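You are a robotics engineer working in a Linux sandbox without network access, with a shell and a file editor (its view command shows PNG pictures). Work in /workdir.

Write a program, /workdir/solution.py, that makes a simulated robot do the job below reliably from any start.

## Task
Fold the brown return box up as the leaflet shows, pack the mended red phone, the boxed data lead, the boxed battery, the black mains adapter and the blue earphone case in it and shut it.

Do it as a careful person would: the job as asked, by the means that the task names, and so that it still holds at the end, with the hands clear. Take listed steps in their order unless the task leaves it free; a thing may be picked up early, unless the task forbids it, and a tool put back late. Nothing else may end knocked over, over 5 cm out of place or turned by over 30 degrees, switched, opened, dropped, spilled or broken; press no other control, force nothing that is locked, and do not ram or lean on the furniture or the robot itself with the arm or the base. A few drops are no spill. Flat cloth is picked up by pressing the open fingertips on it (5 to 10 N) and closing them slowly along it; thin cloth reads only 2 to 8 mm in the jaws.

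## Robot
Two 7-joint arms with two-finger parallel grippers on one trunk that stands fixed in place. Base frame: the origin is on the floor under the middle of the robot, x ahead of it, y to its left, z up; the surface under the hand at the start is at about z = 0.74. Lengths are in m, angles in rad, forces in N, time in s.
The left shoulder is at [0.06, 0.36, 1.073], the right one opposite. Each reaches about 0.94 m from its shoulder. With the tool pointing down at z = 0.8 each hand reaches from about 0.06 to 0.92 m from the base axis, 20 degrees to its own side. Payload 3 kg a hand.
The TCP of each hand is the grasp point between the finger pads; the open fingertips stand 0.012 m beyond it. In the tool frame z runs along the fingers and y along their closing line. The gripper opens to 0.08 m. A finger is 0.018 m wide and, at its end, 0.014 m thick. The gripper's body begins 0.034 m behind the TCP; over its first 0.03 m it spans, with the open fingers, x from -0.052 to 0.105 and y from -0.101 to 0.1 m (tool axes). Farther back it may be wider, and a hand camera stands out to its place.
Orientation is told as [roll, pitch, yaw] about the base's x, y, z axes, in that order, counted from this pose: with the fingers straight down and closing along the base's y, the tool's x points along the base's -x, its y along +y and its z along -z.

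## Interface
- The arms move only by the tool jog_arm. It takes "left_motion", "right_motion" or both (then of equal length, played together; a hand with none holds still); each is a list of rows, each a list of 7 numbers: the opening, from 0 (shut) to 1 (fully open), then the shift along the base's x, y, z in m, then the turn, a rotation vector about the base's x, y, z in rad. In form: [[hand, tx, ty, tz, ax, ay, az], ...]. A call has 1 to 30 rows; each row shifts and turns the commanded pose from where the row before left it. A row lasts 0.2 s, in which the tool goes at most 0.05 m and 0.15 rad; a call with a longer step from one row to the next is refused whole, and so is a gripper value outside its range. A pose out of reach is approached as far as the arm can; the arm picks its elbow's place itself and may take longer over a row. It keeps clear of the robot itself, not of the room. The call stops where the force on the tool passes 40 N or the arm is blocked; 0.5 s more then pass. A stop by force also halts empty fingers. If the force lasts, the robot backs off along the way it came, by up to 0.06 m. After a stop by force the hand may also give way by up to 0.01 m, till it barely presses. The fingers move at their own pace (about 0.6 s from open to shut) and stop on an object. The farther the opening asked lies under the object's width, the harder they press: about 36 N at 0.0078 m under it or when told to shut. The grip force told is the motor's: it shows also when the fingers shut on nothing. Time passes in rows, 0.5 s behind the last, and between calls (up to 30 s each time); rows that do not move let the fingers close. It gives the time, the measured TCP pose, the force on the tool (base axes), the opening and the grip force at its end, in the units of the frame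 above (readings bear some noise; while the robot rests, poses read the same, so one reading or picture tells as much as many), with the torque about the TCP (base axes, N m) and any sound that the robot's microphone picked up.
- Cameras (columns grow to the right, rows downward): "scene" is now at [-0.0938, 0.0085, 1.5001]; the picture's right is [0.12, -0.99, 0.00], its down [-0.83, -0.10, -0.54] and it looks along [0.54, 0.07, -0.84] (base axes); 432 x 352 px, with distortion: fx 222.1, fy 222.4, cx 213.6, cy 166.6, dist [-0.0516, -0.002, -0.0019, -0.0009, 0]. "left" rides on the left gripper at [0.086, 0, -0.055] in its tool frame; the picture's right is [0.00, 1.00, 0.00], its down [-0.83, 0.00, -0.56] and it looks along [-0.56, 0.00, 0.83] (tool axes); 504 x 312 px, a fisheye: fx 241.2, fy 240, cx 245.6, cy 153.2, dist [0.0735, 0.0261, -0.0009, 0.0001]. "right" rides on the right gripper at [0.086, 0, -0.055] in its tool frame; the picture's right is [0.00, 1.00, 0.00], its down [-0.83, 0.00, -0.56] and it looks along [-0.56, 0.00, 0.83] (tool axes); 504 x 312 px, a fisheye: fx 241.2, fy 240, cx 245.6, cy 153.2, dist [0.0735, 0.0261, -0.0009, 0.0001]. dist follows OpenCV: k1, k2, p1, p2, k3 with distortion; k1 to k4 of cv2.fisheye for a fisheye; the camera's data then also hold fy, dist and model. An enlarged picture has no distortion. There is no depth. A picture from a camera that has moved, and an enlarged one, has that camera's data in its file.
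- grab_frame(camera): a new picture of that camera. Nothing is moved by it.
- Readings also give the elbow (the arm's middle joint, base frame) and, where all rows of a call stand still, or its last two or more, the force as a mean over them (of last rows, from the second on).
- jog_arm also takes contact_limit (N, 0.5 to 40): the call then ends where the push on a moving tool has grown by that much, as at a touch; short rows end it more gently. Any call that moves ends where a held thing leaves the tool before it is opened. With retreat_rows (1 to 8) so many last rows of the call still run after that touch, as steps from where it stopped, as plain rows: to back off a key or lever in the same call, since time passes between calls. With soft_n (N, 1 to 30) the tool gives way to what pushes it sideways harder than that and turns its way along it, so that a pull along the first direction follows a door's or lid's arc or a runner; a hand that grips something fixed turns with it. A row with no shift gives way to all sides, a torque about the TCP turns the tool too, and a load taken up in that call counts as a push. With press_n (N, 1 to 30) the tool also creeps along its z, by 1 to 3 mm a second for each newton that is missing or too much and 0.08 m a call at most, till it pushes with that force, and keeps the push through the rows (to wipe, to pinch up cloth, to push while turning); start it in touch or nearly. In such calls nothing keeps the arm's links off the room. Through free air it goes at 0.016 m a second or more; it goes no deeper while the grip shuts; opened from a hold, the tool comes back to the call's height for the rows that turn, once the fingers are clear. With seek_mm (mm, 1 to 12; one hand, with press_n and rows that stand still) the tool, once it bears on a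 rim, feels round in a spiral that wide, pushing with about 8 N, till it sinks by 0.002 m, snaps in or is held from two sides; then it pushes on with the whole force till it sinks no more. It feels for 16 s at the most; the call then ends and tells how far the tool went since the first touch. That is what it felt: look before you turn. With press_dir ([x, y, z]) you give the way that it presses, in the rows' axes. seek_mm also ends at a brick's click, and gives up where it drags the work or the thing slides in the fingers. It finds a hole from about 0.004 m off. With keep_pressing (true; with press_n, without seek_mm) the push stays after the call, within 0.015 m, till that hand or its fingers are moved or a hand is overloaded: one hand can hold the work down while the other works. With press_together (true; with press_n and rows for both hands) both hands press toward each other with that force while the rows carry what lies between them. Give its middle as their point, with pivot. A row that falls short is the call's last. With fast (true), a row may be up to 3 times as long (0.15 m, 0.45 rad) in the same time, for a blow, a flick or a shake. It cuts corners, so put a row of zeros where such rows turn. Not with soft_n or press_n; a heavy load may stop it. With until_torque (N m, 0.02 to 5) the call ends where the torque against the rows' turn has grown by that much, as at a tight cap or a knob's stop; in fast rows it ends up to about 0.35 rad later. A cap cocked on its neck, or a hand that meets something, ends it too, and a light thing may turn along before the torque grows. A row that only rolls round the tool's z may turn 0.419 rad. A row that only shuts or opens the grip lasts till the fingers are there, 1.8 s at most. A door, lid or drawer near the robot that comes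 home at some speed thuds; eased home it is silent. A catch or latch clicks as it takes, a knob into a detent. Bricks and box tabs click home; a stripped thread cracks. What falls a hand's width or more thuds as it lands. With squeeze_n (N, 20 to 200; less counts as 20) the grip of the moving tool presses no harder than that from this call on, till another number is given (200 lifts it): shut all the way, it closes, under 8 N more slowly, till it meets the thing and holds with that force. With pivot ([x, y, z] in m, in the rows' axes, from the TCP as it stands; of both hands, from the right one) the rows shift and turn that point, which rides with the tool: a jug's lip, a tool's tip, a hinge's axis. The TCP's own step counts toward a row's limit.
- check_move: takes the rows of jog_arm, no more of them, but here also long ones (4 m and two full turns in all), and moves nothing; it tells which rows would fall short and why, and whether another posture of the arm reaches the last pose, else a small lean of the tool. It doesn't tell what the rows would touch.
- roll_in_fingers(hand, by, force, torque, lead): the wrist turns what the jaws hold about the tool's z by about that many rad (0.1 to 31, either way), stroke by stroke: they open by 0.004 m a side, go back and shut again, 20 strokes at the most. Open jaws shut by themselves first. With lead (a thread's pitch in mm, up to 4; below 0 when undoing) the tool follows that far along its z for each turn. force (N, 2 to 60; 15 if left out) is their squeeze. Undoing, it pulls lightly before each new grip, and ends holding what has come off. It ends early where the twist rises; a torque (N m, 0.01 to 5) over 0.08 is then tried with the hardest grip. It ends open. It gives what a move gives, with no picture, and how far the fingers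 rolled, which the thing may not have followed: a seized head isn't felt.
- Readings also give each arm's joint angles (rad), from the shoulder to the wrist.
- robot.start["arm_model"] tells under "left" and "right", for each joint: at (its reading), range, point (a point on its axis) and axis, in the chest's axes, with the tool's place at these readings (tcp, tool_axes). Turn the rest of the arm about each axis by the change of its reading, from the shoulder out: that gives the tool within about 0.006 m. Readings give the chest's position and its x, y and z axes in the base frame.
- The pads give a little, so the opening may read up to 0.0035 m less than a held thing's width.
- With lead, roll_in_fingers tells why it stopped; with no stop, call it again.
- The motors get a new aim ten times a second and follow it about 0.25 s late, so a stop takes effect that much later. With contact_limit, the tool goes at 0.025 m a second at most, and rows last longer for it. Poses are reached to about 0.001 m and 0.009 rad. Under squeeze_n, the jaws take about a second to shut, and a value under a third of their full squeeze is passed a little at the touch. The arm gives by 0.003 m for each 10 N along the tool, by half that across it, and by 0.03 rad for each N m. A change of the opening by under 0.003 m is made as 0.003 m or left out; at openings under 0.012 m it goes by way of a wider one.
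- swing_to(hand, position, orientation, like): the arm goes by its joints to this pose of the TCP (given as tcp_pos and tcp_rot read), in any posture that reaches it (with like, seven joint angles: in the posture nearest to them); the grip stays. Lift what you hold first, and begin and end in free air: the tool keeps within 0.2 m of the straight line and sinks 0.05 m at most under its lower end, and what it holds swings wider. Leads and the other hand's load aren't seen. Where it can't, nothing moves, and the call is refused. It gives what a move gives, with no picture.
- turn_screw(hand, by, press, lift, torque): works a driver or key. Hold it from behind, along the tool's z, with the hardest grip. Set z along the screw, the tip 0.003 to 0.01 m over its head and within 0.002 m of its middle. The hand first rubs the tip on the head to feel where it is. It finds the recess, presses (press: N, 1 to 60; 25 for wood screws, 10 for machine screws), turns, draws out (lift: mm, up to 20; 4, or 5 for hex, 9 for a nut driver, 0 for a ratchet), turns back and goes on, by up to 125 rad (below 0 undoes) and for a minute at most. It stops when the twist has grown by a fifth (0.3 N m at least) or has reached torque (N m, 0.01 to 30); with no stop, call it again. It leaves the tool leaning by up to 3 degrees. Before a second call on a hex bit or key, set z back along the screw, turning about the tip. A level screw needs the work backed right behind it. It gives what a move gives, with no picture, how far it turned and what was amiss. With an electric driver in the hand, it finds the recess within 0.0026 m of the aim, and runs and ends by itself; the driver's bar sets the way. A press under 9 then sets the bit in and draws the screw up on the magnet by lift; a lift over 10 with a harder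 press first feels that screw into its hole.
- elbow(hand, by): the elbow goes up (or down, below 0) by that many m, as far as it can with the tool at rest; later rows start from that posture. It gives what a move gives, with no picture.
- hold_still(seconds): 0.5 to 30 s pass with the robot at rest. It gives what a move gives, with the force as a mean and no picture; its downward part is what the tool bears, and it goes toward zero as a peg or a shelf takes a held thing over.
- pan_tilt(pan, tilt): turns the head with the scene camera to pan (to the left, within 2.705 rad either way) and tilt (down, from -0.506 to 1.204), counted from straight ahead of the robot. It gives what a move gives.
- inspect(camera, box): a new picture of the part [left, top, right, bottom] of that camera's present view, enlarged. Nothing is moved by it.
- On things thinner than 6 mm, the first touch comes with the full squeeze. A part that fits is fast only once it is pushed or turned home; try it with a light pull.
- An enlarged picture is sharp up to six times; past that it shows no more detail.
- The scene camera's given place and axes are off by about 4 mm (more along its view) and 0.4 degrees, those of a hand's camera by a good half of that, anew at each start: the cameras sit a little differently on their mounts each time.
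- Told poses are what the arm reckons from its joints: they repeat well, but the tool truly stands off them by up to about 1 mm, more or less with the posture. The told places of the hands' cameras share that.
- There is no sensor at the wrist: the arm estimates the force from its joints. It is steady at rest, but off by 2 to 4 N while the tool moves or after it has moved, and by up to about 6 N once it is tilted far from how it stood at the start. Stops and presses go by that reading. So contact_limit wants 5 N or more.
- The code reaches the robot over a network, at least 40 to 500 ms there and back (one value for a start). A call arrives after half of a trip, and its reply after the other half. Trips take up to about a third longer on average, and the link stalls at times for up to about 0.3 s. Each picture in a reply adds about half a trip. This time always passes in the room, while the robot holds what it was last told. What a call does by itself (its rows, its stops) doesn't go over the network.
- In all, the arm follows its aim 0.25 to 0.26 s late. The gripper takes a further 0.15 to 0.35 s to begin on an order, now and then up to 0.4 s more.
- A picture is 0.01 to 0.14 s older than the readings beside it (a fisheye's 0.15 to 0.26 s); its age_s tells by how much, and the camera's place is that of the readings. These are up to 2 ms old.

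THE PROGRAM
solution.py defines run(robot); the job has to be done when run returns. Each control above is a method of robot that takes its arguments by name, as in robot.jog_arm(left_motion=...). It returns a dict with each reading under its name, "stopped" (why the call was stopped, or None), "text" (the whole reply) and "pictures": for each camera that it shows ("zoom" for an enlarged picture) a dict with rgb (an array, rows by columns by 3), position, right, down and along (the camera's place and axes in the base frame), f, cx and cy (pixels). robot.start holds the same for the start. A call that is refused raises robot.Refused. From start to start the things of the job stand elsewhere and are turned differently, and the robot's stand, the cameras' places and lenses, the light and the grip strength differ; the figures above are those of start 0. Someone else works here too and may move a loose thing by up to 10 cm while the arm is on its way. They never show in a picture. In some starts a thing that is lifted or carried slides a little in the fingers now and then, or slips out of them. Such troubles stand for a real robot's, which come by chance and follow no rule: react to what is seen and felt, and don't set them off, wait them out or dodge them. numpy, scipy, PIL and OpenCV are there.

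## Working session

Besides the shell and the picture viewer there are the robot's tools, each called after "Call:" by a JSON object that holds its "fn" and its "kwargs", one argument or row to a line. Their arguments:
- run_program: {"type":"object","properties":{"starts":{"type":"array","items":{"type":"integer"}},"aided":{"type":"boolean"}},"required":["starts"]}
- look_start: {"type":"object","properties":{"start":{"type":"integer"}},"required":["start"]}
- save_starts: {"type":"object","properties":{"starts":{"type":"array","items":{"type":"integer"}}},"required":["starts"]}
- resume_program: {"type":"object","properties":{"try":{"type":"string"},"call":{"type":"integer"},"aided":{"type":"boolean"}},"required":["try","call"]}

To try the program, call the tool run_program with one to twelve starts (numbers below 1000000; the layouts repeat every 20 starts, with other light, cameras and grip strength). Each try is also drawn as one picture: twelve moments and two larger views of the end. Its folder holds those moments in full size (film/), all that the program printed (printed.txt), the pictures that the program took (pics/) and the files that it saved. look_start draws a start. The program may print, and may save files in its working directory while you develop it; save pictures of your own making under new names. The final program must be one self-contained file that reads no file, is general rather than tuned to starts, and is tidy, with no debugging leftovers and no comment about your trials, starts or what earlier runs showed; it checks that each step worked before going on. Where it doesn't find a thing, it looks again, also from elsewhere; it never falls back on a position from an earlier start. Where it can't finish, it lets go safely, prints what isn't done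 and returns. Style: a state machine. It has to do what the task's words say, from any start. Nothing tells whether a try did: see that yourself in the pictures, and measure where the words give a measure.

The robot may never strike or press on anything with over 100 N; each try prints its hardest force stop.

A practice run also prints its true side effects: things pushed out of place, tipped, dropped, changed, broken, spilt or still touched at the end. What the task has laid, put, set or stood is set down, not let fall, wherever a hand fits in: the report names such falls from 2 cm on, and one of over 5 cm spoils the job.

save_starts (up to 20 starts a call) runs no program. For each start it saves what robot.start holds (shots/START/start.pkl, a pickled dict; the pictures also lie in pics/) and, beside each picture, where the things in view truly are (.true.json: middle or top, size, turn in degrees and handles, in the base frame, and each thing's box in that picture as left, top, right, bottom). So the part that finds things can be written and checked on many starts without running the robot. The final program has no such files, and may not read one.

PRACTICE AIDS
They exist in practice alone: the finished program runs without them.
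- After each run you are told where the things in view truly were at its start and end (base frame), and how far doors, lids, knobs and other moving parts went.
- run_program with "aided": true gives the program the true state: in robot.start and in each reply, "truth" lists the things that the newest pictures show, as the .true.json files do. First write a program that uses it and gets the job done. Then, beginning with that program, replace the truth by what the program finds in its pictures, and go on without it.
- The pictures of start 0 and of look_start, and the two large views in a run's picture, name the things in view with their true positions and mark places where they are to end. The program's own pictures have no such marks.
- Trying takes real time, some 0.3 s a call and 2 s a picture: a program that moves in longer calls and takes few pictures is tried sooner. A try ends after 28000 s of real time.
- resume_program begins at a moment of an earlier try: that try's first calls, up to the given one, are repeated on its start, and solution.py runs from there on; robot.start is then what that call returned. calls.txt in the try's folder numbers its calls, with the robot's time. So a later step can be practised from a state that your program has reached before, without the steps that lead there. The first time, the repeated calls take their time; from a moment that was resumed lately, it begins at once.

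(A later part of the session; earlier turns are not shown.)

Call:
{"fn": "run_program", "kwargs": {
  "starts": [23,27,29,30,21,28,33,34,37,39],
  "aided": false
}}

```text
start 23: the program ran to its end; ended at 1197 s after 641 calls; force stops 0; side effects: none; picture: runs/102_start23/film.png
truly, at the start (base frame, m): brown return box middle [0.499, 0.213, 0.741], turned -8.0 degrees; mended red phone middle [0.406, -0.09, 0.752], turned -89.0 degrees; brown return box inside top [0.499, 0.215, 0.743], turned -8.0 degrees; boxed data lead middle [0.481, -0.071, 0.752], turned -89.0 degrees; boxed battery middle [0.555, -0.108, 0.752], turned -89.0 degrees; black mains adapter middle [0.626, -0.063, 0.754], turned -89.0 degrees; blue earphone case middle [0.677, -0.124, 0.753], turned -89.0 degrees; white charging lead middle [0.667, -0.21, 0.742]; small flat plug middle [0.766, -0.184, 0.744], turned -90.0 degrees; wide plug middle [0.767, -0.236, 0.744], turned -90.0 degrees; black charging lead middle [0.667, -0.334, 0.742]; grey goods tray middle [0.538, -0.088, 0.744], turned -89.0 degrees; brown return box back wall middle [0.516, 0.334, 0.741], turned to -0.0 degrees (shut 90.0, open 0.0); round pin plug middle [0.77, -0.308, 0.744], turned -90.0 degrees; brown return box right side middle [0.639, 0.193, 0.741], turned to 0.0 degrees (shut 90.0, open 0.0); brown return box right back ear middle [0.656, 0.31, 0.741], turned to 0.0 degrees (shut 90.0, open 0.0)
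truly, at the end (base frame, m): brown return box middle [0.515, 0.088, 0.741], turned 1.0 degrees; mended red phone middle [0.472, 0.052, 0.751], turned 1.0 degrees; brown return box inside top [0.515, 0.09, 0.743], turned 1.0 degrees; boxed data lead middle [0.569, 0.054, 0.751], turned 180.0 degrees; boxed battery middle [0.452, 0.127, 0.751], turned 2.0 degrees; black mains adapter middle [0.517, 0.127, 0.753], turned -179.0 degrees; blue earphone case middle [0.589, 0.131, 0.752], turned -178.0 degrees; white charging lead middle [0.667, -0.458, 0.742]; black charging lead middle [0.667, -0.334, 0.742]; white charging lead middle [0.667, -0.21, 0.742]; small flat plug middle [0.766, -0.432, 0.744], turned -90.0 degrees; wide plug middle [0.767, -0.484, 0.744], turned -90.0 degrees; wide plug middle [0.767, -0.36, 0.744], turned -90.0 degrees; wide plug middle [0.767, -0.556, 0.744], turned -90.0 degrees; round pin plug middle [0.77, -0.308, 0.744], turned -90.0 degrees; grey goods tray middle [0.538, -0.088, 0.744], turned -89.0 degrees
truly, parts that move: brown return box back wall turns from 90 (shut) to 0 (open) degrees: -0 at the start, -1.1 to 90.4 on the way, 87.9 at the end; brown return box right side turns from 90 (shut) to 0 (open) degrees: 0 at the start, 0 to 147 on the way, 88.9 at the end; brown return box right back ear turns from 90 (shut) to 0 (open) degrees: 0 at the start, -27.9 to 172 on the way, 90.2 at the end; brown return box left lid wing turns from 90 (shut) to 0 (open) degrees: 0 at the start, 0 to 167.6 on the way, 91.8 at the end; brown return box lid flap turns from 90 (shut) to 0 (open) degrees: 0 at the start, 0 to 125.3 on the way, 87.9 at the end; brown return box lid turns from 90 (shut) to 0 (open) degrees: 0 at the start, 0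 to 92 on the way, 92 at the end; brown return box left back ear turns from 90 (shut) to 0 (open) degrees: 0 at the start, -35.4 to 172 on the way, 89.5 at the end; brown return box right lid wing turns from 90 (shut) to 0 (open) degrees: 0 at the start, 0 to 168.2 on the way, 92.2 at the end

start 27: the program ran to its end; ended at 1105 s after 542 calls; force stops 0; side effects: none; picture: runs/102_start27/film.png
truly, at the start (base frame, m): brown return box middle [0.582, 0.201, 0.741], turned 33.0 degrees; mended red phone middle [0.476, -0.143, 0.752], turned -90.0 degrees; brown return box inside top [0.581, 0.203, 0.743], turned 33.0 degrees; boxed data lead middle [0.551, -0.125, 0.752], turned -90.0 degrees; boxed battery middle [0.625, -0.163, 0.752], turned -90.0 degrees; black mains adapter middle [0.696, -0.119, 0.754], turned -90.0 degrees; blue earphone case middle [0.746, -0.181, 0.753], turned -90.0 degrees; grey goods tray middle [0.608, -0.143, 0.744], turned -90.0 degrees; white charging lead middle [0.717, -0.26, 0.742]; black charging lead middle [0.717, -0.384, 0.742]; brown return box back wall middle [0.516, 0.304, 0.741], turned to -0.0 degrees (shut 90.0, open 0.0); brown return box front wall middle [0.649, 0.098, 0.741], turned to -0.0 degrees (shut 90.0, open 0.0); brown return box right side middle [0.702, 0.278, 0.741], turned to -0.0 degrees (shut 90.0, open 0.0); brown return box left side middle [0.463, 0.124, 0.741], turned to 0.0 degrees (shut 90.0, open 0.0); brown return box wall top middle [0.667, 0.07, 0.741], turned to -0.0 degrees (shut 90.0, open 0.0); brown return box right back ear middle [0.638, 0.377, 0.741], turned to 0.0 degrees (shut 90.0, open 0.0)
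truly, at the end (base frame, m): brown return box middle [0.523, 0.042, 0.741], turned 0.0 degrees; mended red phone middle [0.48, 0.006, 0.751], turned 1.0 degrees; brown return box inside top [0.523, 0.043, 0.743], turned 0.0 degrees; boxed data lead middle [0.575, 0.006, 0.751], turned -179.0 degrees; boxed battery middle [0.461, 0.081, 0.751], turned 0.0 degrees; black mains adapter middle [0.707, -0.12, 0.762], turned -71.0 degrees; blue earphone case middle [0.746, -0.181, 0.753], turned -90.0 degrees; brown return box right front ear middle [0.606, -0.046, 0.773], turned to 89.6 degrees (shut 90.0, open 0.0); grey goods tray middle [0.608, -0.143, 0.744], turned -90.0 degrees; white charging lead middle [0.717, -0.26, 0.742]; brown return box right side middle [0.635, 0.043, 0.772], turned to 88.9 degrees (shut 90.0, open 0.0); brown return box wall top middle [0.524, -0.047, 0.803], turned to 81.1 degrees (shut 90.0, open 0.0); small flat plug middle [0.816, -0.234, 0.744], turned -90.0 degrees; brown return box front wall middle [0.524, -0.05, 0.772], turned to 89.6 degrees (shut 90.0, open 0.0); brown return box inner wall middle [0.524, -0.043, 0.774], turned to 98.1 degrees (shut 90.0, open 0.0); wide plug middle [0.817, -0.286, 0.744], turned -90.0 degrees
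truly, parts that move: brown return box back wall turns from 90 (shut) to 0 (open) degrees: -0 at the start, -0.8 to 22.1 on the way, 17.7 at the end; brown return box front wall turns from 90 (shut) to 0 (open) degrees: -0 at the start, -0 to 90.4 on the way, 89.6 at the end; brown return box right side turns from 90 (shut) to 0 (open) degrees: -0 at the start, -0 to 146.9 on the way, 88.9 at the end; brown return box left side turns from 90 (shut) to 0 (open) degrees: 0 at the start, 0 to 147 on the way, 88.9 at the end; brown return box wall top turns from 90 (shut) to 0 (open) degrees: -0 at the start, -1.3 to 97.9 on the way, 81.1 at the end; brown return box right back ear turns from 90 (shut) to 0 (open) degrees: 0 at the start, -27.9 to 172 on the way, 94.6 at the end; brown return box lid flap turns from 90 (shut) to 0 (open) degrees: 0 at the start, 0 to 124.9 on the way, 67 at the end; brown return box lid turns from 90 (shut) to 0 (open) degrees: -0 at the start, -0 to 33 on the way, 5.3 at the end
pack the mains adapter: stopped in row 4 (right hand): the held thing left the tool; the commanded pose is now the measured one
pack the mains adapter: the mains adapter isn't under the hand
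pack the mains adapter: the mains adapter isn't under the hand
pack the mains adapter: the mains adapter isn't under the hand
Not done: pack the mains adapter, pack the earphone case, check the contents, shut the lid

start 29: the program ran to its end; ended at 1108 s after 623 calls; force stops 0; side effects: none; picture: runs/102_start29/film.png
truly, at the start (base frame, m): brown return box middle [0.426, 0.219, 0.741], turned -9.0 degrees; mended red phone middle [0.326, -0.093, 0.752], turned -90.0 degrees; brown return box inside top [0.427, 0.22, 0.743], turned -9.0 degrees; boxed data lead middle [0.401, -0.075, 0.752], turned -90.0 degrees; boxed battery middle [0.475, -0.113, 0.752], turned -90.0 degrees; black mains adapter middle [0.546, -0.069, 0.754], turned -90.0 degrees; blue earphone case middle [0.596, -0.131, 0.753], turned -90.0 degrees; white charging lead middle [0.567, -0.21, 0.742]; brown return box right side middle [0.567, 0.195, 0.741], turned to 0.0 degrees (shut 90.0, open 0.0); grey goods tray middle [0.458, -0.093, 0.744], turned -90.0 degrees; small flat plug middle [0.666, -0.184, 0.744], turned -90.0 degrees; brown return box front wall middle [0.406, 0.098, 0.741], turned to -0.0 degrees (shut 90.0, open 0.0); wide plug middle [0.667, -0.236, 0.744], turned -90.0 degrees; brown return box back wall middle [0.446, 0.339, 0.741], turned to -0.0 degrees (shut 90.0, open 0.0); brown return box right front ear middle [0.547, 0.079, 0.741], turned to -0.0 degrees (shut 90.0, open 0.0); black charging lead middle [0.567, -0.334, 0.742]
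truly, at the end (base frame, m): brown return box middle [0.491, 0.093, 0.741], turned 1.0 degrees; mended red phone middle [0.451, 0.058, 0.751], turned 1.0 degrees; brown return box inside top [0.491, 0.094, 0.743], turned 1.0 degrees; boxed data lead middle [0.547, 0.058, 0.751], turned -179.0 degrees; boxed battery middle [0.424, 0.131, 0.751], turned 0.0 degrees; black mains adapter middle [0.492, 0.132, 0.753], turned -178.0 degrees; blue earphone case middle [0.567, 0.136, 0.752], turned -176.0 degrees; white charging lead middle [0.567, -0.458, 0.742]; black charging lead middle [0.567, -0.334, 0.742]; small flat plug middle [0.666, -0.432, 0.744], turned -90.0 degrees; wide plug middle [0.667, -0.484, 0.744], turned -90.0 degrees; wide plug middle [0.667, -0.36, 0.744], turned -90.0 degrees; wide plug middle [0.667, -0.556, 0.744], turned -90.0 degrees; round pin plug middle [0.67, -0.308, 0.744], turned -90.0 degrees; white charging lead middle [0.567, -0.21, 0.742]; wide plug middle [0.667, -0.236, 0.744], turned -90.0 degrees
truly, parts that move: brown return box right side turns from 90 (shut) to 0 (open) degrees: 0 at the start, 0 to 149.4 on the way, 89.9 at the end; brown return box front wall turns from 90 (shut) to 0 (open) degrees: -0 at the start, -0 to 90.4 on the way, 89.6 at the end; brown return box back wall turns from 90 (shut) to 0 (open) degrees: -0 at the start, -0.5 to 90.4 on the way, 87.9 at the end; brown return box right front ear turns from 90 (shut) to 0 (open) degrees: -0 at the start, -38.7 to 172 on the way, 89.6 at the end; brown return box lid flap turns from 90 (shut) to 0 (open) degrees: 0 at the start, 0 to 124 on the way, 87.8 at the end; brown return box lid turns from 90 (shut) to 0 (open) degrees: 0 at the start, 0 to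 92.1 on the way, 92.1 at the end; brown return box left lid wing turns from 90 (shut) to 0 (open) degrees: 0 at the start, 0 to 168.8 on the way, 91.4 at the end; brown return box right lid wing turns from 90 (shut) to 0 (open) degrees: 0 at the start, 0 to 167.3 on the way, 90.6 at the end

start 30: the program ran to its end; ended at 1089 s after 613 calls; force stops 0; side effects: none; picture: runs/102_start30/film.png
truly, at the start (base frame, m): brown return box middle [0.543, 0.169, 0.741], turned 6.0 degrees; mended red phone middle [0.426, -0.143, 0.752], turned -90.0 degrees; brown return box inside top [0.543, 0.171, 0.743], turned 6.0 degrees; boxed data lead middle [0.501, -0.125, 0.752], turned -90.0 degrees; boxed battery middle [0.575, -0.163, 0.752], turned -90.0 degrees; black mains adapter middle [0.646, -0.119, 0.754], turned -90.0 degrees; blue earphone case middle [0.696, -0.181, 0.753], turned -90.0 degrees; grey goods tray middle [0.558, -0.143, 0.744], turned -90.0 degrees; brown return box left side middle [0.401, 0.155, 0.741], turned to 0.0 degrees (shut 90.0, open 0.0); brown return box front wall middle [0.555, 0.048, 0.741], turned to -0.0 degrees (shut 90.0, open 0.0); brown return box back wall middle [0.531, 0.291, 0.741], turned to -0.0 degrees (shut 90.0, open 0.0); brown return box wall top middle [0.558, 0.014, 0.741], turned to 0.0 degrees (shut 90.0, open 0.0); brown return box left front ear middle [0.413, 0.038, 0.741], turned to -0.0 degrees (shut 90.0, open 0.0); brown return box left back ear middle [0.39, 0.273, 0.741], turned to 0.0 degrees (shut 90.0, open 0.0); brown return box right side middle [0.684, 0.183, 0.741], turned to 0.0 degrees (shut 90.0, open 0.0); brown return box inner wall middle [0.561, -0.019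, 0.741], turned to 0.0 degrees (shut 90.0, open 0.0)
truly, at the end (base frame, m): brown return box middle [0.515, 0.034, 0.741], turned 0.0 degrees; mended red phone middle [0.473, -0.002, 0.751], turned -1.0 degrees; brown return box inside top [0.515, 0.035, 0.743], turned 0.0 degrees; boxed data lead middle [0.569, -0.001, 0.751], turned 180.0 degrees; boxed battery middle [0.452, 0.075, 0.751], turned -1.0 degrees; black mains adapter middle [0.515, 0.075, 0.753], turned 179.0 degrees; blue earphone case middle [0.59, 0.077, 0.752], turned 180.0 degrees; black charging lead middle [0.667, -0.384, 0.742]; white charging lead middle [0.667, -0.508, 0.742]; white charging lead middle [0.667, -0.26, 0.742]; grey goods tray middle [0.558, -0.143, 0.744], turned -90.0 degrees; wide plug middle [0.767, -0.41, 0.744], turned -90.0 degrees; small flat plug middle [0.766, -0.482, 0.744], turned -90.0 degrees; round pin plug middle [0.77, -0.358, 0.744], turned -90.0 degrees; wide plug middle [0.767, -0.534, 0.744], turned -90.0 degrees; brown return box wall top middle [0.515, -0.055, 0.803], turned to 82.5 degrees (shut 90.0, open 0.0)
truly, parts that move: brown return box left side turns from 90 (shut) to 0 (open) degrees: 0 at the start, 0 to 150 on the way, 90 at the end; brown return box front wall turns from 90 (shut) to 0 (open) degrees: -0 at the start, -0 to 90.4 on the way, 89.6 at the end; brown return box back wall turns from 90 (shut) to 0 (open) degrees: -0 at the start, -0.4 to 90.4 on the way, 87.9 at the end; brown return box wall top turns from 90 (shut) to 0 (open) degrees: 0 at the start, -0.1 to 97.1 on the way, 82.5 at the end; brown return box left front ear turns from 90 (shut) to 0 (open) degrees: -0 at the start, -40.8 to 172 on the way, 89.6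 at the end; brown return box left back ear turns from 90 (shut) to 0 (open) degrees: 0 at the start, -40.8 to 172 on the way, 89.5 at the end; brown return box right side turns from 90 (shut) to 0 (open) degrees: 0 at the start, 0 to 147 on the way, 88.9 at the end; brown return box inner wall turns from 90 (shut) to 0 (open) degrees: 0 at the start, 0 to 108.5 on the way, 96.8 at the end

start 21: the program ran to its end; ended at 1139 s after 658 calls; force stops 1, the hardest at 40 N; side effects: none; picture: runs/102_start21/film.png
truly, at the start (base frame, m): brown return box middle [0.523, 0.237, 0.741], turned 20.0 degrees; mended red phone middle [0.376, -0.093, 0.752], turned -90.0 degrees; brown return box inside top [0.522, 0.239, 0.743], turned 20.0 degrees; boxed data lead middle [0.451, -0.075, 0.752], turned -90.0 degrees; boxed battery middle [0.525, -0.113, 0.752], turned -90.0 degrees; black mains adapter middle [0.596, -0.069, 0.754], turned -90.0 degrees; blue earphone case middle [0.646, -0.131, 0.753], turned -90.0 degrees; brown return box right side middle [0.656, 0.286, 0.741], turned to 0.0 degrees (shut 90.0, open 0.0); brown return box right back ear middle [0.616, 0.397, 0.741], turned to 0.0 degrees (shut 90.0, open 0.0); brown return box back wall middle [0.481, 0.352, 0.741], turned to -0.0 degrees (shut 90.0, open 0.0); white charging lead middle [0.617, -0.21, 0.742]; wide plug middle [0.717, -0.236, 0.744], turned -90.0 degrees; small flat plug middle [0.716, -0.184, 0.744], turned -90.0 degrees; brown return box right front ear middle [0.697, 0.176, 0.741], turned to -0.0 degrees (shut 90.0, open 0.0); brown return box front wall middle [0.565, 0.123, 0.741], turned to -0.0 degrees (shut 90.0, open 0.0); round pin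 plug middle [0.72, -0.308, 0.744], turned -90.0 degrees
truly, at the end (base frame, m): brown return box middle [0.512, 0.086, 0.741], turned 0.0 degrees; mended red phone middle [0.469, 0.05, 0.751], turned 0.0 degrees; brown return box inside top [0.512, 0.088, 0.743], turned 0.0 degrees; boxed data lead middle [0.568, 0.048, 0.751], turned 179.0 degrees; boxed battery middle [0.45, 0.125, 0.751], turned 0.0 degrees; black mains adapter middle [0.516, 0.124, 0.753], turned -180.0 degrees; blue earphone case middle [0.59, 0.126, 0.752], turned 175.0 degrees; white charging lead middle [0.617, -0.458, 0.742]; black charging lead middle [0.617, -0.334, 0.742]; small flat plug middle [0.716, -0.432, 0.744], turned -90.0 degrees; wide plug middle [0.717, -0.484, 0.744], turned -90.0 degrees; wide plug middle [0.717, -0.36, 0.744], turned -90.0 degrees; white charging lead middle [0.617, -0.21, 0.742]; wide plug middle [0.717, -0.556, 0.744], turned -90.0 degrees; round pin plug middle [0.72, -0.308, 0.744], turned -90.0 degrees; wide plug middle [0.717, -0.236, 0.744], turned -90.0 degrees
truly, parts that move: brown return box right side turns from 90 (shut) to 0 (open) degrees: 0 at the start, 0 to 147 on the way, 89.3 at the end; brown return box right back ear turns from 90 (shut) to 0 (open) degrees: 0 at the start, -27.9 to 172 on the way, 90.1 at the end; brown return box back wall turns from 90 (shut) to 0 (open) degrees: -0 at the start, -1.3 to 90.4 on the way, 88 at the end; brown return box right front ear turns from 90 (shut) to 0 (open) degrees: -0 at the start, -27.9 to 172 on the way, 89.6 at the end; brown return box front wall turns from 90 (shut) to 0 (open) degrees: -0 at the start, -0 to 90.4 on the way, 89.6 at the end; brown return box lid flap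 turns from 90 (shut) to 0 (open) degrees: 0 at the start, 0 to 125.2 on the way, 88 at the end; brown return box lid turns from 90 (shut) to 0 (open) degrees: 0 at the start, 0 to 91.9 on the way, 91.9 at the end; brown return box right lid wing turns from 90 (shut) to 0 (open) degrees: 0 at the start, 0 to 166.8 on the way, 89.9 at the end
pack the earphone case: stopped in row 1 (right hand): the force on the tool passed its limit at 40 N (the readings are from after the stop); the commanded pose is now the measured one

start 28: the program ran to its end; ended at 1175 s after 634 calls; force stops 0; side effects: none; picture: runs/102_start28/film.png
truly, at the start (base frame, m): brown return box middle [0.492, 0.256, 0.741], turned 4.0 degrees; mended red phone middle [0.376, -0.093, 0.752], turned -90.0 degrees; brown return box inside top [0.492, 0.258, 0.743], turned 4.0 degrees; boxed data lead middle [0.451, -0.075, 0.752], turned -90.0 degrees; boxed battery middle [0.525, -0.113, 0.752], turned -90.0 degrees; black mains adapter middle [0.596, -0.069, 0.754], turned -90.0 degrees; blue earphone case middle [0.646, -0.131, 0.753], turned -90.0 degrees; brown return box right side middle [0.634, 0.265, 0.741], turned to 0.0 degrees (shut 90.0, open 0.0); white charging lead middle [0.617, -0.21, 0.742]; brown return box right back ear middle [0.626, 0.383, 0.741], turned to 0.0 degrees (shut 90.0, open 0.0); wide plug middle [0.717, -0.236, 0.744], turned -90.0 degrees; small flat plug middle [0.716, -0.184, 0.744], turned -90.0 degrees; round pin plug middle [0.72, -0.308, 0.744], turned -90.0 degrees; black charging lead middle [0.617, -0.334, 0.742]; box leaflet middle [0.83, 0.166, 0.873], turned -89.0 degrees; brown return box right front ear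 middle [0.641, 0.148, 0.741], turned to -0.0 degrees (shut 90.0, open 0.0)
truly, at the end (base frame, m): brown return box middle [0.515, 0.086, 0.741], turned 1.0 degrees; mended red phone middle [0.473, 0.048, 0.751], turned 1.0 degrees; brown return box inside top [0.515, 0.087, 0.743], turned 1.0 degrees; boxed data lead middle [0.569, 0.05, 0.751], turned 179.0 degrees; boxed battery middle [0.451, 0.123, 0.751], turned 0.0 degrees; black mains adapter middle [0.516, 0.124, 0.753], turned -178.0 degrees; blue earphone case middle [0.592, 0.125, 0.752], turned -180.0 degrees; white charging lead middle [0.617, -0.458, 0.742]; black charging lead middle [0.617, -0.334, 0.742]; small flat plug middle [0.716, -0.432, 0.744], turned -90.0 degrees; wide plug middle [0.717, -0.484, 0.744], turned -90.0 degrees; wide plug middle [0.717, -0.36, 0.744], turned -90.0 degrees; white charging lead middle [0.617, -0.21, 0.742]; wide plug middle [0.717, -0.556, 0.744], turned -90.0 degrees; round pin plug middle [0.72, -0.308, 0.744], turned -90.0 degrees; grey goods tray middle [0.508, -0.093, 0.744], turned -90.0 degrees
truly, parts that move: brown return box right side turns from 90 (shut) to 0 (open) degrees: 0 at the start, 0 to 147 on the way, 88.9 at the end; brown return box right back ear turns from 90 (shut) to 0 (open) degrees: 0 at the start, -27.9 to 172 on the way, 91.6 at the end; brown return box right front ear turns from 90 (shut) to 0 (open) degrees: -0 at the start, -27.9 to 172 on the way, 89.6 at the end; brown return box lid flap turns from 90 (shut) to 0 (open) degrees: -0 at the start, -0 to 125.1 on the way, 88.2 at the end; brown return box lid turns from 90 (shut) to 0 (open) degrees: 0 at the start, 0 to 91.6 on the way, 91.6 at the end; brown return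 box left lid wing turns from 90 (shut) to 0 (open) degrees: 0 at the start, 0 to 166 on the way, 91.1 at the end; brown return box back wall turns from 90 (shut) to 0 (open) degrees: -0 at the start, -0.7 to 90.5 on the way, 87.9 at the end; brown return box right lid wing turns from 90 (shut) to 0 (open) degrees: 0 at the start, 0 to 166.8 on the way, 91.2 at the end

start 33: the program ran to its end; ended at 1112 s after 641 calls; force stops 0; side effects: none; picture: runs/102_start33/film.png
truly, at the start (base frame, m): brown return box middle [0.446, 0.193, 0.741], turned -4.0 degrees; mended red phone middle [0.376, -0.143, 0.752], turned -90.0 degrees; brown return box inside top [0.446, 0.194, 0.743], turned -4.0 degrees; boxed data lead middle [0.451, -0.125, 0.752], turned -90.0 degrees; boxed battery middle [0.525, -0.163, 0.752], turned -90.0 degrees; black mains adapter middle [0.596, -0.119, 0.754], turned -90.0 degrees; blue earphone case middle [0.646, -0.181, 0.753], turned -90.0 degrees; grey goods tray middle [0.508, -0.143, 0.744], turned -90.0 degrees; white charging lead middle [0.617, -0.26, 0.742]; brown return box right back ear middle [0.596, 0.3, 0.741], turned to 0.0 degrees (shut 90.0, open 0.0); brown return box right side middle [0.588, 0.183, 0.741], turned to 0.0 degrees (shut 90.0, open 0.0); box leaflet middle [0.838, 0.094, 0.873], turned -84.0 degrees; black charging lead middle [0.617, -0.384, 0.742]; brown return box right lid wing middle [0.593, 0.426, 0.741], turned to 0.0 degrees (shut 90.0, open 0.0); small flat plug middle [0.716, -0.234, 0.744], turned -90.0 degrees; wide plug middle [0.717, -0.286, 0.744], turned -90.0 degrees
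truly, at the end (base frame, m): brown return box middle [0.515, 0.04, 0.741], turned 0.0 degrees; mended red phone middle [0.473, 0.003, 0.751], turned 0.0 degrees; brown return box inside top [0.515, 0.041, 0.743], turned 0.0 degrees; boxed data lead middle [0.568, 0.005, 0.751], turned -180.0 degrees; boxed battery middle [0.454, 0.08, 0.751], turned 0.0 degrees; black mains adapter middle [0.515, 0.08, 0.757], turned -178.0 degrees; blue earphone case middle [0.591, 0.08, 0.752], turned -179.0 degrees; black charging lead middle [0.617, -0.384, 0.742]; white charging lead middle [0.617, -0.508, 0.742]; white charging lead middle [0.617, -0.26, 0.742]; wide plug middle [0.717, -0.41, 0.744], turned -90.0 degrees; small flat plug middle [0.716, -0.482, 0.744], turned -90.0 degrees; round pin plug middle [0.72, -0.358, 0.744], turned -90.0 degrees; wide plug middle [0.717, -0.534, 0.744], turned -90.0 degrees; grey goods tray middle [0.508, -0.143, 0.744], turned -90.0 degrees; wide plug middle [0.717, -0.286, 0.744], turned -90.0 degrees
truly, parts that move: brown return box right back ear turns from 90 (shut) to 0 (open) degrees: 0 at the start, -37.5 to 172 on the way, 90.1 at the end; brown return box right side turns from 90 (shut) to 0 (open) degrees: 0 at the start, 0 to 149.1 on the way, 90 at the end; brown return box right lid wing turns from 90 (shut) to 0 (open) degrees: 0 at the start, 0 to 166.6 on the way, 90.1 at the end; brown return box lid flap turns from 90 (shut) to 0 (open) degrees: -0 at the start, -0 to 124.8 on the way, 88 at the end; brown return box lid turns from 90 (shut) to 0 (open) degrees: 0 at the start, 0 to 91.8 on the way, 91.8 at the end; brown return box left lid wing turns from 90 (shut) to 0 (open) degrees: 0 at the start, 0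 to 168.5 on the way, 90.5 at the end; brown return box back wall turns from 90 (shut) to 0 (open) degrees: -0 at the start, -0.5 to 90.4 on the way, 87.9 at the end; brown return box left back ear turns from 90 (shut) to 0 (open) degrees: 0 at the start, -27.9 to 170.6 on the way, 89.5 at the end
pack the battery: the battery isn't in the jaws

start 34: the program ran to its end; ended at 1063 s after 617 calls; force stops 0; side effects: none; picture: runs/102_start34/film.png
truly, at the start (base frame, m): brown return box middle [0.45, 0.109, 0.741], turned -15.0 degrees; mended red phone middle [0.376, -0.243, 0.752], turned -90.0 degrees; brown return box inside top [0.451, 0.111, 0.743], turned -15.0 degrees; boxed data lead middle [0.451, -0.225, 0.752], turned -90.0 degrees; boxed battery middle [0.525, -0.263, 0.752], turned -90.0 degrees; black mains adapter middle [0.596, -0.219, 0.754], turned -90.0 degrees; blue earphone case middle [0.646, -0.281, 0.753], turned -90.0 degrees; white charging lead middle [0.617, -0.36, 0.742]; black charging lead middle [0.617, -0.484, 0.742]; grey goods tray middle [0.508, -0.243, 0.744], turned -90.0 degrees; small flat plug middle [0.716, -0.334, 0.744], turned -90.0 degrees; wide plug middle [0.717, -0.386, 0.744], turned -90.0 degrees; round pin plug middle [0.72, -0.458, 0.744], turned -90.0 degrees; wide plug middle [0.717, -0.51, 0.744], turned -90.0 degrees; brown return box right back ear middle [0.617, 0.187, 0.741], turned to 0.0 degrees (shut 90.0, open 0.0); box leaflet middle [0.837, 0.006, 0.873], turned -85.0 degrees
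truly, at the end (base frame, m): brown return box middle [0.516, -0.06, 0.741], turned 0.0 degrees; mended red phone middle [0.474, -0.097, 0.751], turned 0.0 degrees; brown return box inside top [0.516, -0.058, 0.743], turned 0.0 degrees; boxed data lead middle [0.572, -0.096, 0.751], turned -180.0 degrees; boxed battery middle [0.451, -0.022, 0.751], turned 0.0 degrees; black mains adapter middle [0.519, -0.022, 0.753], turned 180.0 degrees; blue earphone case middle [0.594, -0.019, 0.752], turned -180.0 degrees; black charging lead middle [0.617, -0.484, 0.742]; white charging lead middle [0.617, -0.36, 0.742]; grey goods tray middle [0.508, -0.243, 0.744], turned -90.0 degrees; white charging lead middle [0.617, -0.608, 0.742]; brown return box wall top middle [0.516, -0.149, 0.803], turned to 80.8 degrees (shut 90.0, open 0.0); brown return box left front ear middle [0.434, -0.149, 0.772], turned to 89.6 degrees (shut 90.0, open 0.0); brown return box front wall middle [0.516, -0.152, 0.772], turned to 89.6 degrees (shut 90.0, open 0.0); round pin plug middle [0.72, -0.458, 0.744], turned -90.0 degrees; wide plug middle [0.717, -0.386, 0.744], turned -90.0 degrees
truly, parts that move: brown return box right back ear turns from 90 (shut) to 0 (open) degrees: 0 at the start, -34.2 to 170.2 on the way, 90.1 at the end; brown return box lid flap turns from 90 (shut) to 0 (open) degrees: -0 at the start, -0 to 126 on the way, 87.9 at the end; brown return box left lid wing turns from 90 (shut) to 0 (open) degrees: 0 at the start, 0 to 170.1 on the way, 91.6 at the end; brown return box lid turns from 90 (shut) to 0 (open) degrees: 0 at the start, 0 to 91.9 on the way, 91.9 at the end; brown return box back wall turns from 90 (shut) to 0 (open) degrees: -0 at the start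, -0.8 to 90.4 on the way, 87.9 at the end; brown return box left back ear turns from 90 (shut) to 0 (open) degrees: 0 at the start, -34.3 to 172 on the way, 89.5 at the end; brown return box left side turns from 90 (shut) to 0 (open) degrees: 0 at the start, 0 to 148.4 on the way, 89.4 at the end; brown return box right side turns from 90 (shut) to 0 (open) degrees: 0 at the start, 0 to 148.4 on the way, 89.3 at the end

start 37: the program ran to its end; ended at 1087 s after 627 calls; force stops 0; side effects: none; picture: runs/102_start37/film.png
truly, at the start (base frame, m): brown return box middle [0.463, 0.216, 0.741], turned 12.0 degrees; mended red phone middle [0.364, -0.091, 0.752], turned -90.0 degrees; brown return box inside top [0.463, 0.218, 0.743], turned 12.0 degrees; boxed data lead middle [0.439, -0.073, 0.752], turned -90.0 degrees; boxed battery middle [0.514, -0.11, 0.752], turned -90.0 degrees; black mains adapter middle [0.584, -0.066, 0.754], turned -90.0 degrees; blue earphone case middle [0.635, -0.127, 0.753], turned -90.0 degrees; grey goods tray middle [0.496, -0.09, 0.744], turned -90.0 degrees; white charging lead middle [0.617, -0.21, 0.742]; black charging lead middle [0.617, -0.334, 0.742]; brown return box right side middle [0.602, 0.245, 0.741], turned to 0.0 degrees (shut 90.0, open 0.0); brown return box front wall middle [0.488, 0.097, 0.741], turned to -0.0 degrees (shut 90.0, open 0.0); brown return box back wall middle [0.438, 0.336, 0.741], turned to -0.0 degrees (shut 90.0, open 0.0); brown return box wall top middle [0.495, 0.063, 0.741], turned to -0.0 degrees (shut 90.0, open 0.0); brown return box left side middle [0.324, 0.187, 0.741], turned to 0.0 degrees (shut 90.0, open 0.0); brown return box right front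 ear middle [0.626, 0.13, 0.741], turned to -0.0 degrees (shut 90.0, open 0.0)
truly, at the end (base frame, m): brown return box middle [0.515, 0.094, 0.741], turned 1.0 degrees; mended red phone middle [0.474, 0.059, 0.751], turned 1.0 degrees; brown return box inside top [0.515, 0.096, 0.743], turned 1.0 degrees; boxed data lead middle [0.569, 0.06, 0.751], turned -179.0 degrees; boxed battery middle [0.453, 0.134, 0.751], turned 1.0 degrees; black mains adapter middle [0.519, 0.133, 0.753], turned -178.0 degrees; blue earphone case middle [0.592, 0.138, 0.752], turned -179.0 degrees; white charging lead middle [0.617, -0.458, 0.742]; black charging lead middle [0.617, -0.334, 0.742]; small flat plug middle [0.716, -0.432, 0.744], turned -90.0 degrees; wide plug middle [0.717, -0.484, 0.744], turned -90.0 degrees; wide plug middle [0.717, -0.36, 0.744], turned -90.0 degrees; white charging lead middle [0.617, -0.21, 0.742]; wide plug middle [0.717, -0.556, 0.744], turned -90.0 degrees; round pin plug middle [0.72, -0.308, 0.744], turned -90.0 degrees; wide plug middle [0.717, -0.236, 0.744], turned -90.0 degrees
truly, parts that move: brown return box right side turns from 90 (shut) to 0 (open) degrees: 0 at the start, 0 to 147 on the way, 88.8 at the end; brown return box front wall turns from 90 (shut) to 0 (open) degrees: -0 at the start, -0 to 90.4 on the way, 89.6 at the end; brown return box back wall turns from 90 (shut) to 0 (open) degrees: -0 at the start, -0.6 to 90.4 on the way, 88.1 at the end; brown return box wall top turns from 90 (shut) to 0 (open) degrees: -0 at the start, -1.3 to 97.4 on the way, 80.7 at the end; brown return box left side turns from 90 (shut) to 0 (open) degrees: 0 at the start, 0 to 147.9 on the way, 89.4 at the end; brown return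 box right front ear turns from 90 (shut) to 0 (open) degrees: -0 at the start, -27.9 to 172 on the way, 89.6 at the end; brown return box lid flap turns from 90 (shut) to 0 (open) degrees: 0 at the start, 0 to 124.6 on the way, 87.7 at the end; brown return box lid turns from 90 (shut) to 0 (open) degrees: -0 at the start, -0 to 92.2 on the way, 92.2 at the end

start 39: the program ran to its end; ended at 1097 s after 623 calls; force stops 0; side effects: none; picture: runs/102_start39/film.png
truly, at the start (base frame, m): brown return box middle [0.444, 0.211, 0.741], turned 7.0 degrees; mended red phone middle [0.376, -0.093, 0.752], turned -90.0 degrees; brown return box inside top [0.443, 0.212, 0.743], turned 7.0 degrees; boxed data lead middle [0.451, -0.075, 0.752], turned -90.0 degrees; boxed battery middle [0.525, -0.113, 0.752], turned -90.0 degrees; black mains adapter middle [0.596, -0.069, 0.754], turned -90.0 degrees; blue earphone case middle [0.646, -0.131, 0.753], turned -90.0 degrees; brown return box right back ear middle [0.569, 0.345, 0.741], turned to 0.0 degrees (shut 90.0, open 0.0); brown return box right side middle [0.585, 0.229, 0.741], turned to 0.0 degrees (shut 90.0, open 0.0); brown return box right lid wing middle [0.542, 0.468, 0.741], turned to 0.0 degrees (shut 90.0, open 0.0); brown return box back wall middle [0.428, 0.332, 0.741], turned to -0.0 degrees (shut 90.0, open 0.0); box leaflet middle [0.819, 0.237, 0.873], turned -96.0 degrees; brown return box lid middle [0.413, 0.448, 0.741], turned to -0.0 degrees (shut 90.0, open 0.0); brown return box right front ear middle [0.6, 0.112, 0.741], turned to -0.0 degrees (shut 90.0, open 0.0); white charging lead middle [0.617, -0.21, 0.742]; grey goods tray middle [0.508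, -0.093, 0.744], turned -90.0 degrees
truly, at the end (base frame, m): brown return box middle [0.516, 0.088, 0.741], turned 0.0 degrees; mended red phone middle [0.474, 0.053, 0.751], turned 1.0 degrees; brown return box inside top [0.516, 0.09, 0.743], turned 0.0 degrees; boxed data lead middle [0.57, 0.054, 0.751], turned 180.0 degrees; boxed battery middle [0.451, 0.127, 0.751], turned 0.0 degrees; black mains adapter middle [0.517, 0.126, 0.753], turned -179.0 degrees; blue earphone case middle [0.589, 0.132, 0.752], turned -179.0 degrees; white charging lead middle [0.617, -0.458, 0.742]; black charging lead middle [0.617, -0.334, 0.742]; small flat plug middle [0.716, -0.432, 0.744], turned -90.0 degrees; wide plug middle [0.717, -0.484, 0.744], turned -90.0 degrees; wide plug middle [0.717, -0.36, 0.744], turned -90.0 degrees; white charging lead middle [0.617, -0.21, 0.742]; wide plug middle [0.717, -0.556, 0.744], turned -90.0 degrees; round pin plug middle [0.72, -0.308, 0.744], turned -90.0 degrees; grey goods tray middle [0.508, -0.093, 0.744], turned -90.0 degrees
truly, parts that move: brown return box right back ear turns from 90 (shut) to 0 (open) degrees: 0 at the start, -28 to 172 on the way, 90.1 at the end; brown return box right side turns from 90 (shut) to 0 (open) degrees: 0 at the start, 0 to 147.1 on the way, 89.8 at the end; brown return box right lid wing turns from 90 (shut) to 0 (open) degrees: 0 at the start, 0 to 166 on the way, 89.6 at the end; brown return box back wall turns from 90 (shut) to 0 (open) degrees: -0 at the start, -0.5 to 90.4 on the way, 87.9 at the end; brown return box lid turns from 90 (shut) to 0 (open) degrees: -0 at the start, -0 to 92 on the way, 92 at the end; brown return box right front ear turns from 90 (shut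) to 0 (open) degrees: -0 at the start, -28.1 to 171.2 on the way, 89.6 at the end; brown return box lid flap turns from 90 (shut) to 0 (open) degrees: 0 at the start, 0 to 126.5 on the way, 87.9 at the end; brown return box left lid wing turns from 90 (shut) to 0 (open) degrees: 0 at the start, 0 to 165.7 on the way, 89.7 at the end
```

```bash
cd /workdir && cp solution.py final_102.py && ls runs/102_start27/ runs/102_start27/film | head -30; cat > ends.py <<'E'
import sys,glob,cv2,numpy as np
ims=[]
for d in sorted(glob.glob(f'runs/{sys.argv[1]}_start*'),key=lambda x:int(x.split('start')[-1])):
    p=sorted([f for f in glob.glob(d+'/pics/*.png') if 'zoom' in f],key=lambda x:int(x.split('/')[-1].split('_')[0]))[-1]
    im=cv2.resize(cv2.imread(p),(324,264),interpolation=cv2.INTER_AREA); cv2.putText(im,d.split('start')[-1],(5,22),0,0.7,(0,255,255),2); ims.append(im)
while len(ims)%4: ims.append(ims[0]*0)
cv2.imwrite('v/m.png',np.vstack([np.hstack(ims[i:i+4]) for i in range(0,len(ims),4)]))
E
ls runs/102_start27/pics | tail -30; python3 ends.py 102
```

```text
runs/102_start27/:
calls.txt
film
film.png
pics
printed.txt
solution.py

runs/102_start27/film:
00_0s.png
01_18s.png
02_65s.png
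03_88s.png
04_171s.png
05_291s.png
06_359s.png
07_495s.png
08_613s.png
09_757s.png
10_1039s.png
11_1105s.png
502_right.json
502_right.png
504_zoom.json
504_zoom.png
508_right.json
508_right.png
534_right.json
534_right.png
536_zoom.json
536_zoom.png
540_right.json
540_right.png
561_zoom.json
561_zoom.png
563_zoom.json
563_zoom.png
567_right.json
567_right.png
571_zoom.json
571_zoom.png
573_zoom.json
573_zoom.png
577_right.json
577_right.png
581_zoom.json
581_zoom.png
583_zoom.json
583_zoom.png
588_right.json
588_right.png
```

View /workdir/v/m.png

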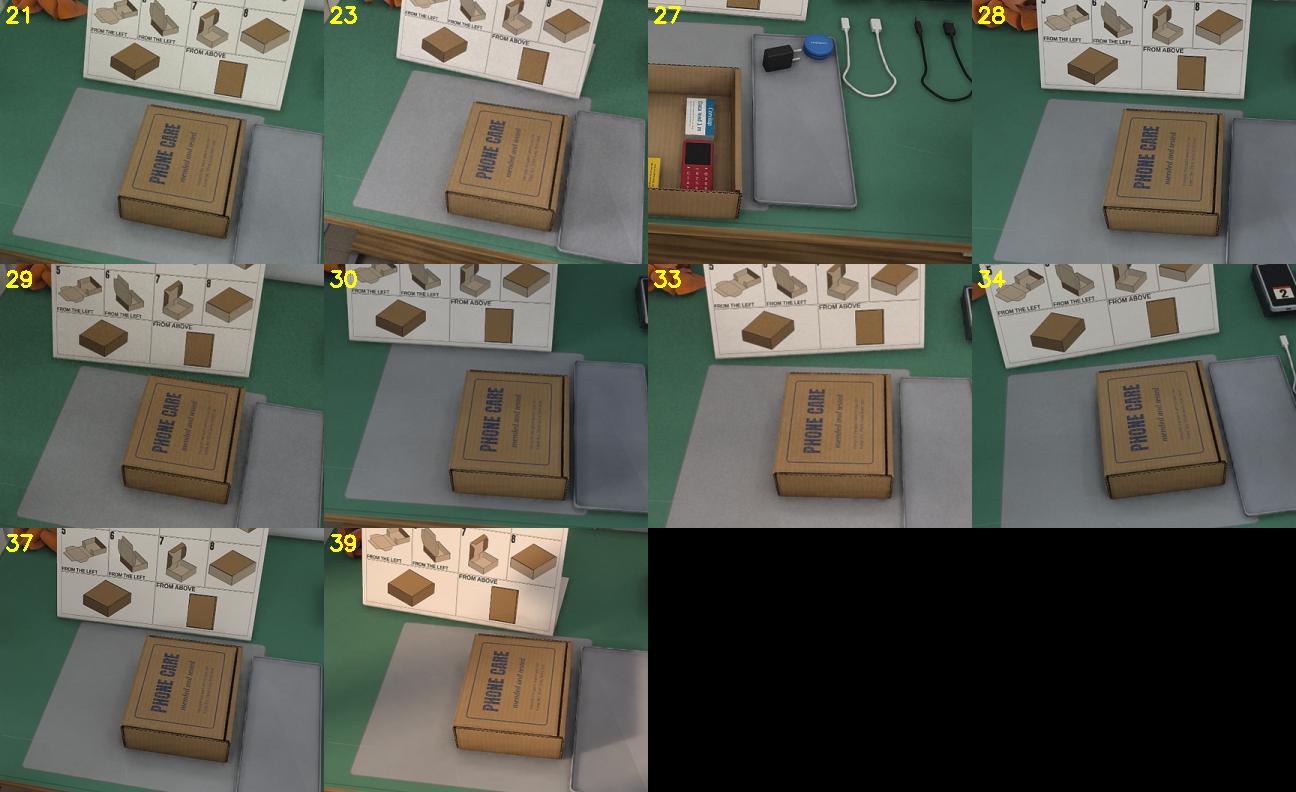

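```bash
cd /workdir && ls runs/102_start21/pics | grep png | tail -16 | tr '\n' ' '; echo; ls runs/102_start33/pics | grep png | tail -22| tr '\n' ' '; echo; grep -n "" runs/102_start21/calls.txt | sed -n '560,605p' | awk '{printf "%s %s %s; ",$1,$2,$4}'; python3 - <<'E'
import glob,cv2,numpy as np
def last(d,k): 
    return sorted(glob.glob(f'/workdir/runs/{d}/pics/*_right.png'),key=lambda x:int(x.split('/')[-1].split('_')[0]))[k]
ps=[last('102_start27',-4),last('102_start27',-1),last('102_start21',-5),last('102_start21',-4),last('102_start21',-3),last('102_start33',-5),last('102_start33',-4),last('102_start33',-2),last('102_start33',-1)]
ims=[]
for p in ps:
    im=cv2.imread(p); cv2.putText(im,p.split('start')[1].replace('/pics/',' '),(5,18),0,0.55,(0,255,255),2); ims.append(im)
cv2.imwrite('/workdir/v/m.png',np.vstack([np.hstack(ims[i:i+3]) for i in (0,3,6)]))
E
```

```text
540_zoom.png 544_right.png 569_right.png 572_zoom.png 576_right.png 603_right.png 607_zoom.png 612_right.png 643_zoom.png 645_zoom.png 649_right.png 676_right.png 679_right.png 681_zoom.png 684_zoom.png 705_zoom.png 
448_zoom.png 452_right.png 485_right.png 488_zoom.png 492_right.png 519_right.png 521_zoom.png 525_right.png 539_zoom.png 541_zoom.png 545_right.png 571_right.png 574_zoom.png 578_right.png 606_right.png 611_zoom.png 615_right.png 655_right.png 658_right.png 660_zoom.png 663_zoom.png 687_zoom.png 
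560:560 991.6 jog_arm; 561:561 993.4 swing_to; 562:562 994.1 jog_arm; 563:563 994.2 inspect; 564:564 997.8 jog_arm; 565:565 999.6 jog_arm; 566:566 1000.6 hold_still; 567:567 1000.7 grab_frame; 568:568 1005.5 jog_arm; 569:569 1006.3 jog_arm; 570:570 1007.1 jog_arm; 571:571 1007.9 jog_arm; 572:572 1008.6 jog_arm; 573:573 1009.4 jog_arm; 574:574 1010.2 jog_arm; 575:575 1011.0 jog_arm; 576:576 1011.7 jog_arm; 577:577 1013.7 jog_arm; 578:578 1014.8 hold_still; 579:579 1016.1 jog_arm; 580:580 1017.3 jog_arm; 581:581 1018.1 jog_arm; 582:582 1018.9 jog_arm; 583:583 1019.7 jog_arm; 584:584 1020.5 jog_arm; 585:585 1022.1 jog_arm; 586:586 1023.1 hold_still; 587:587 1024.3 jog_arm; 588:588 1025.5 jog_arm; 589:589 1026.2 jog_arm; 590:590 1027.0 jog_arm; 591:591 1027.8 jog_arm; 592:592 1029.4 jog_arm; 593:593 1030.1 jog_arm; 594:594 1032.0 jog_arm; 595:595 1033.2 jog_arm; 596:596 1034.8 jog_arm; 597:597 1038.0 jog_arm; 598:598 1038.0 inspect; 599:599 1039.4 jog_arm; 600:600 1039.5 inspect; 601:601 1042.3 jog_arm; 602:602 1043.3 jog_arm; 603:603 1044.4 hold_still; 604:604 1044.4 grab_frame; 605:605 1049.2 jog_arm; 
```

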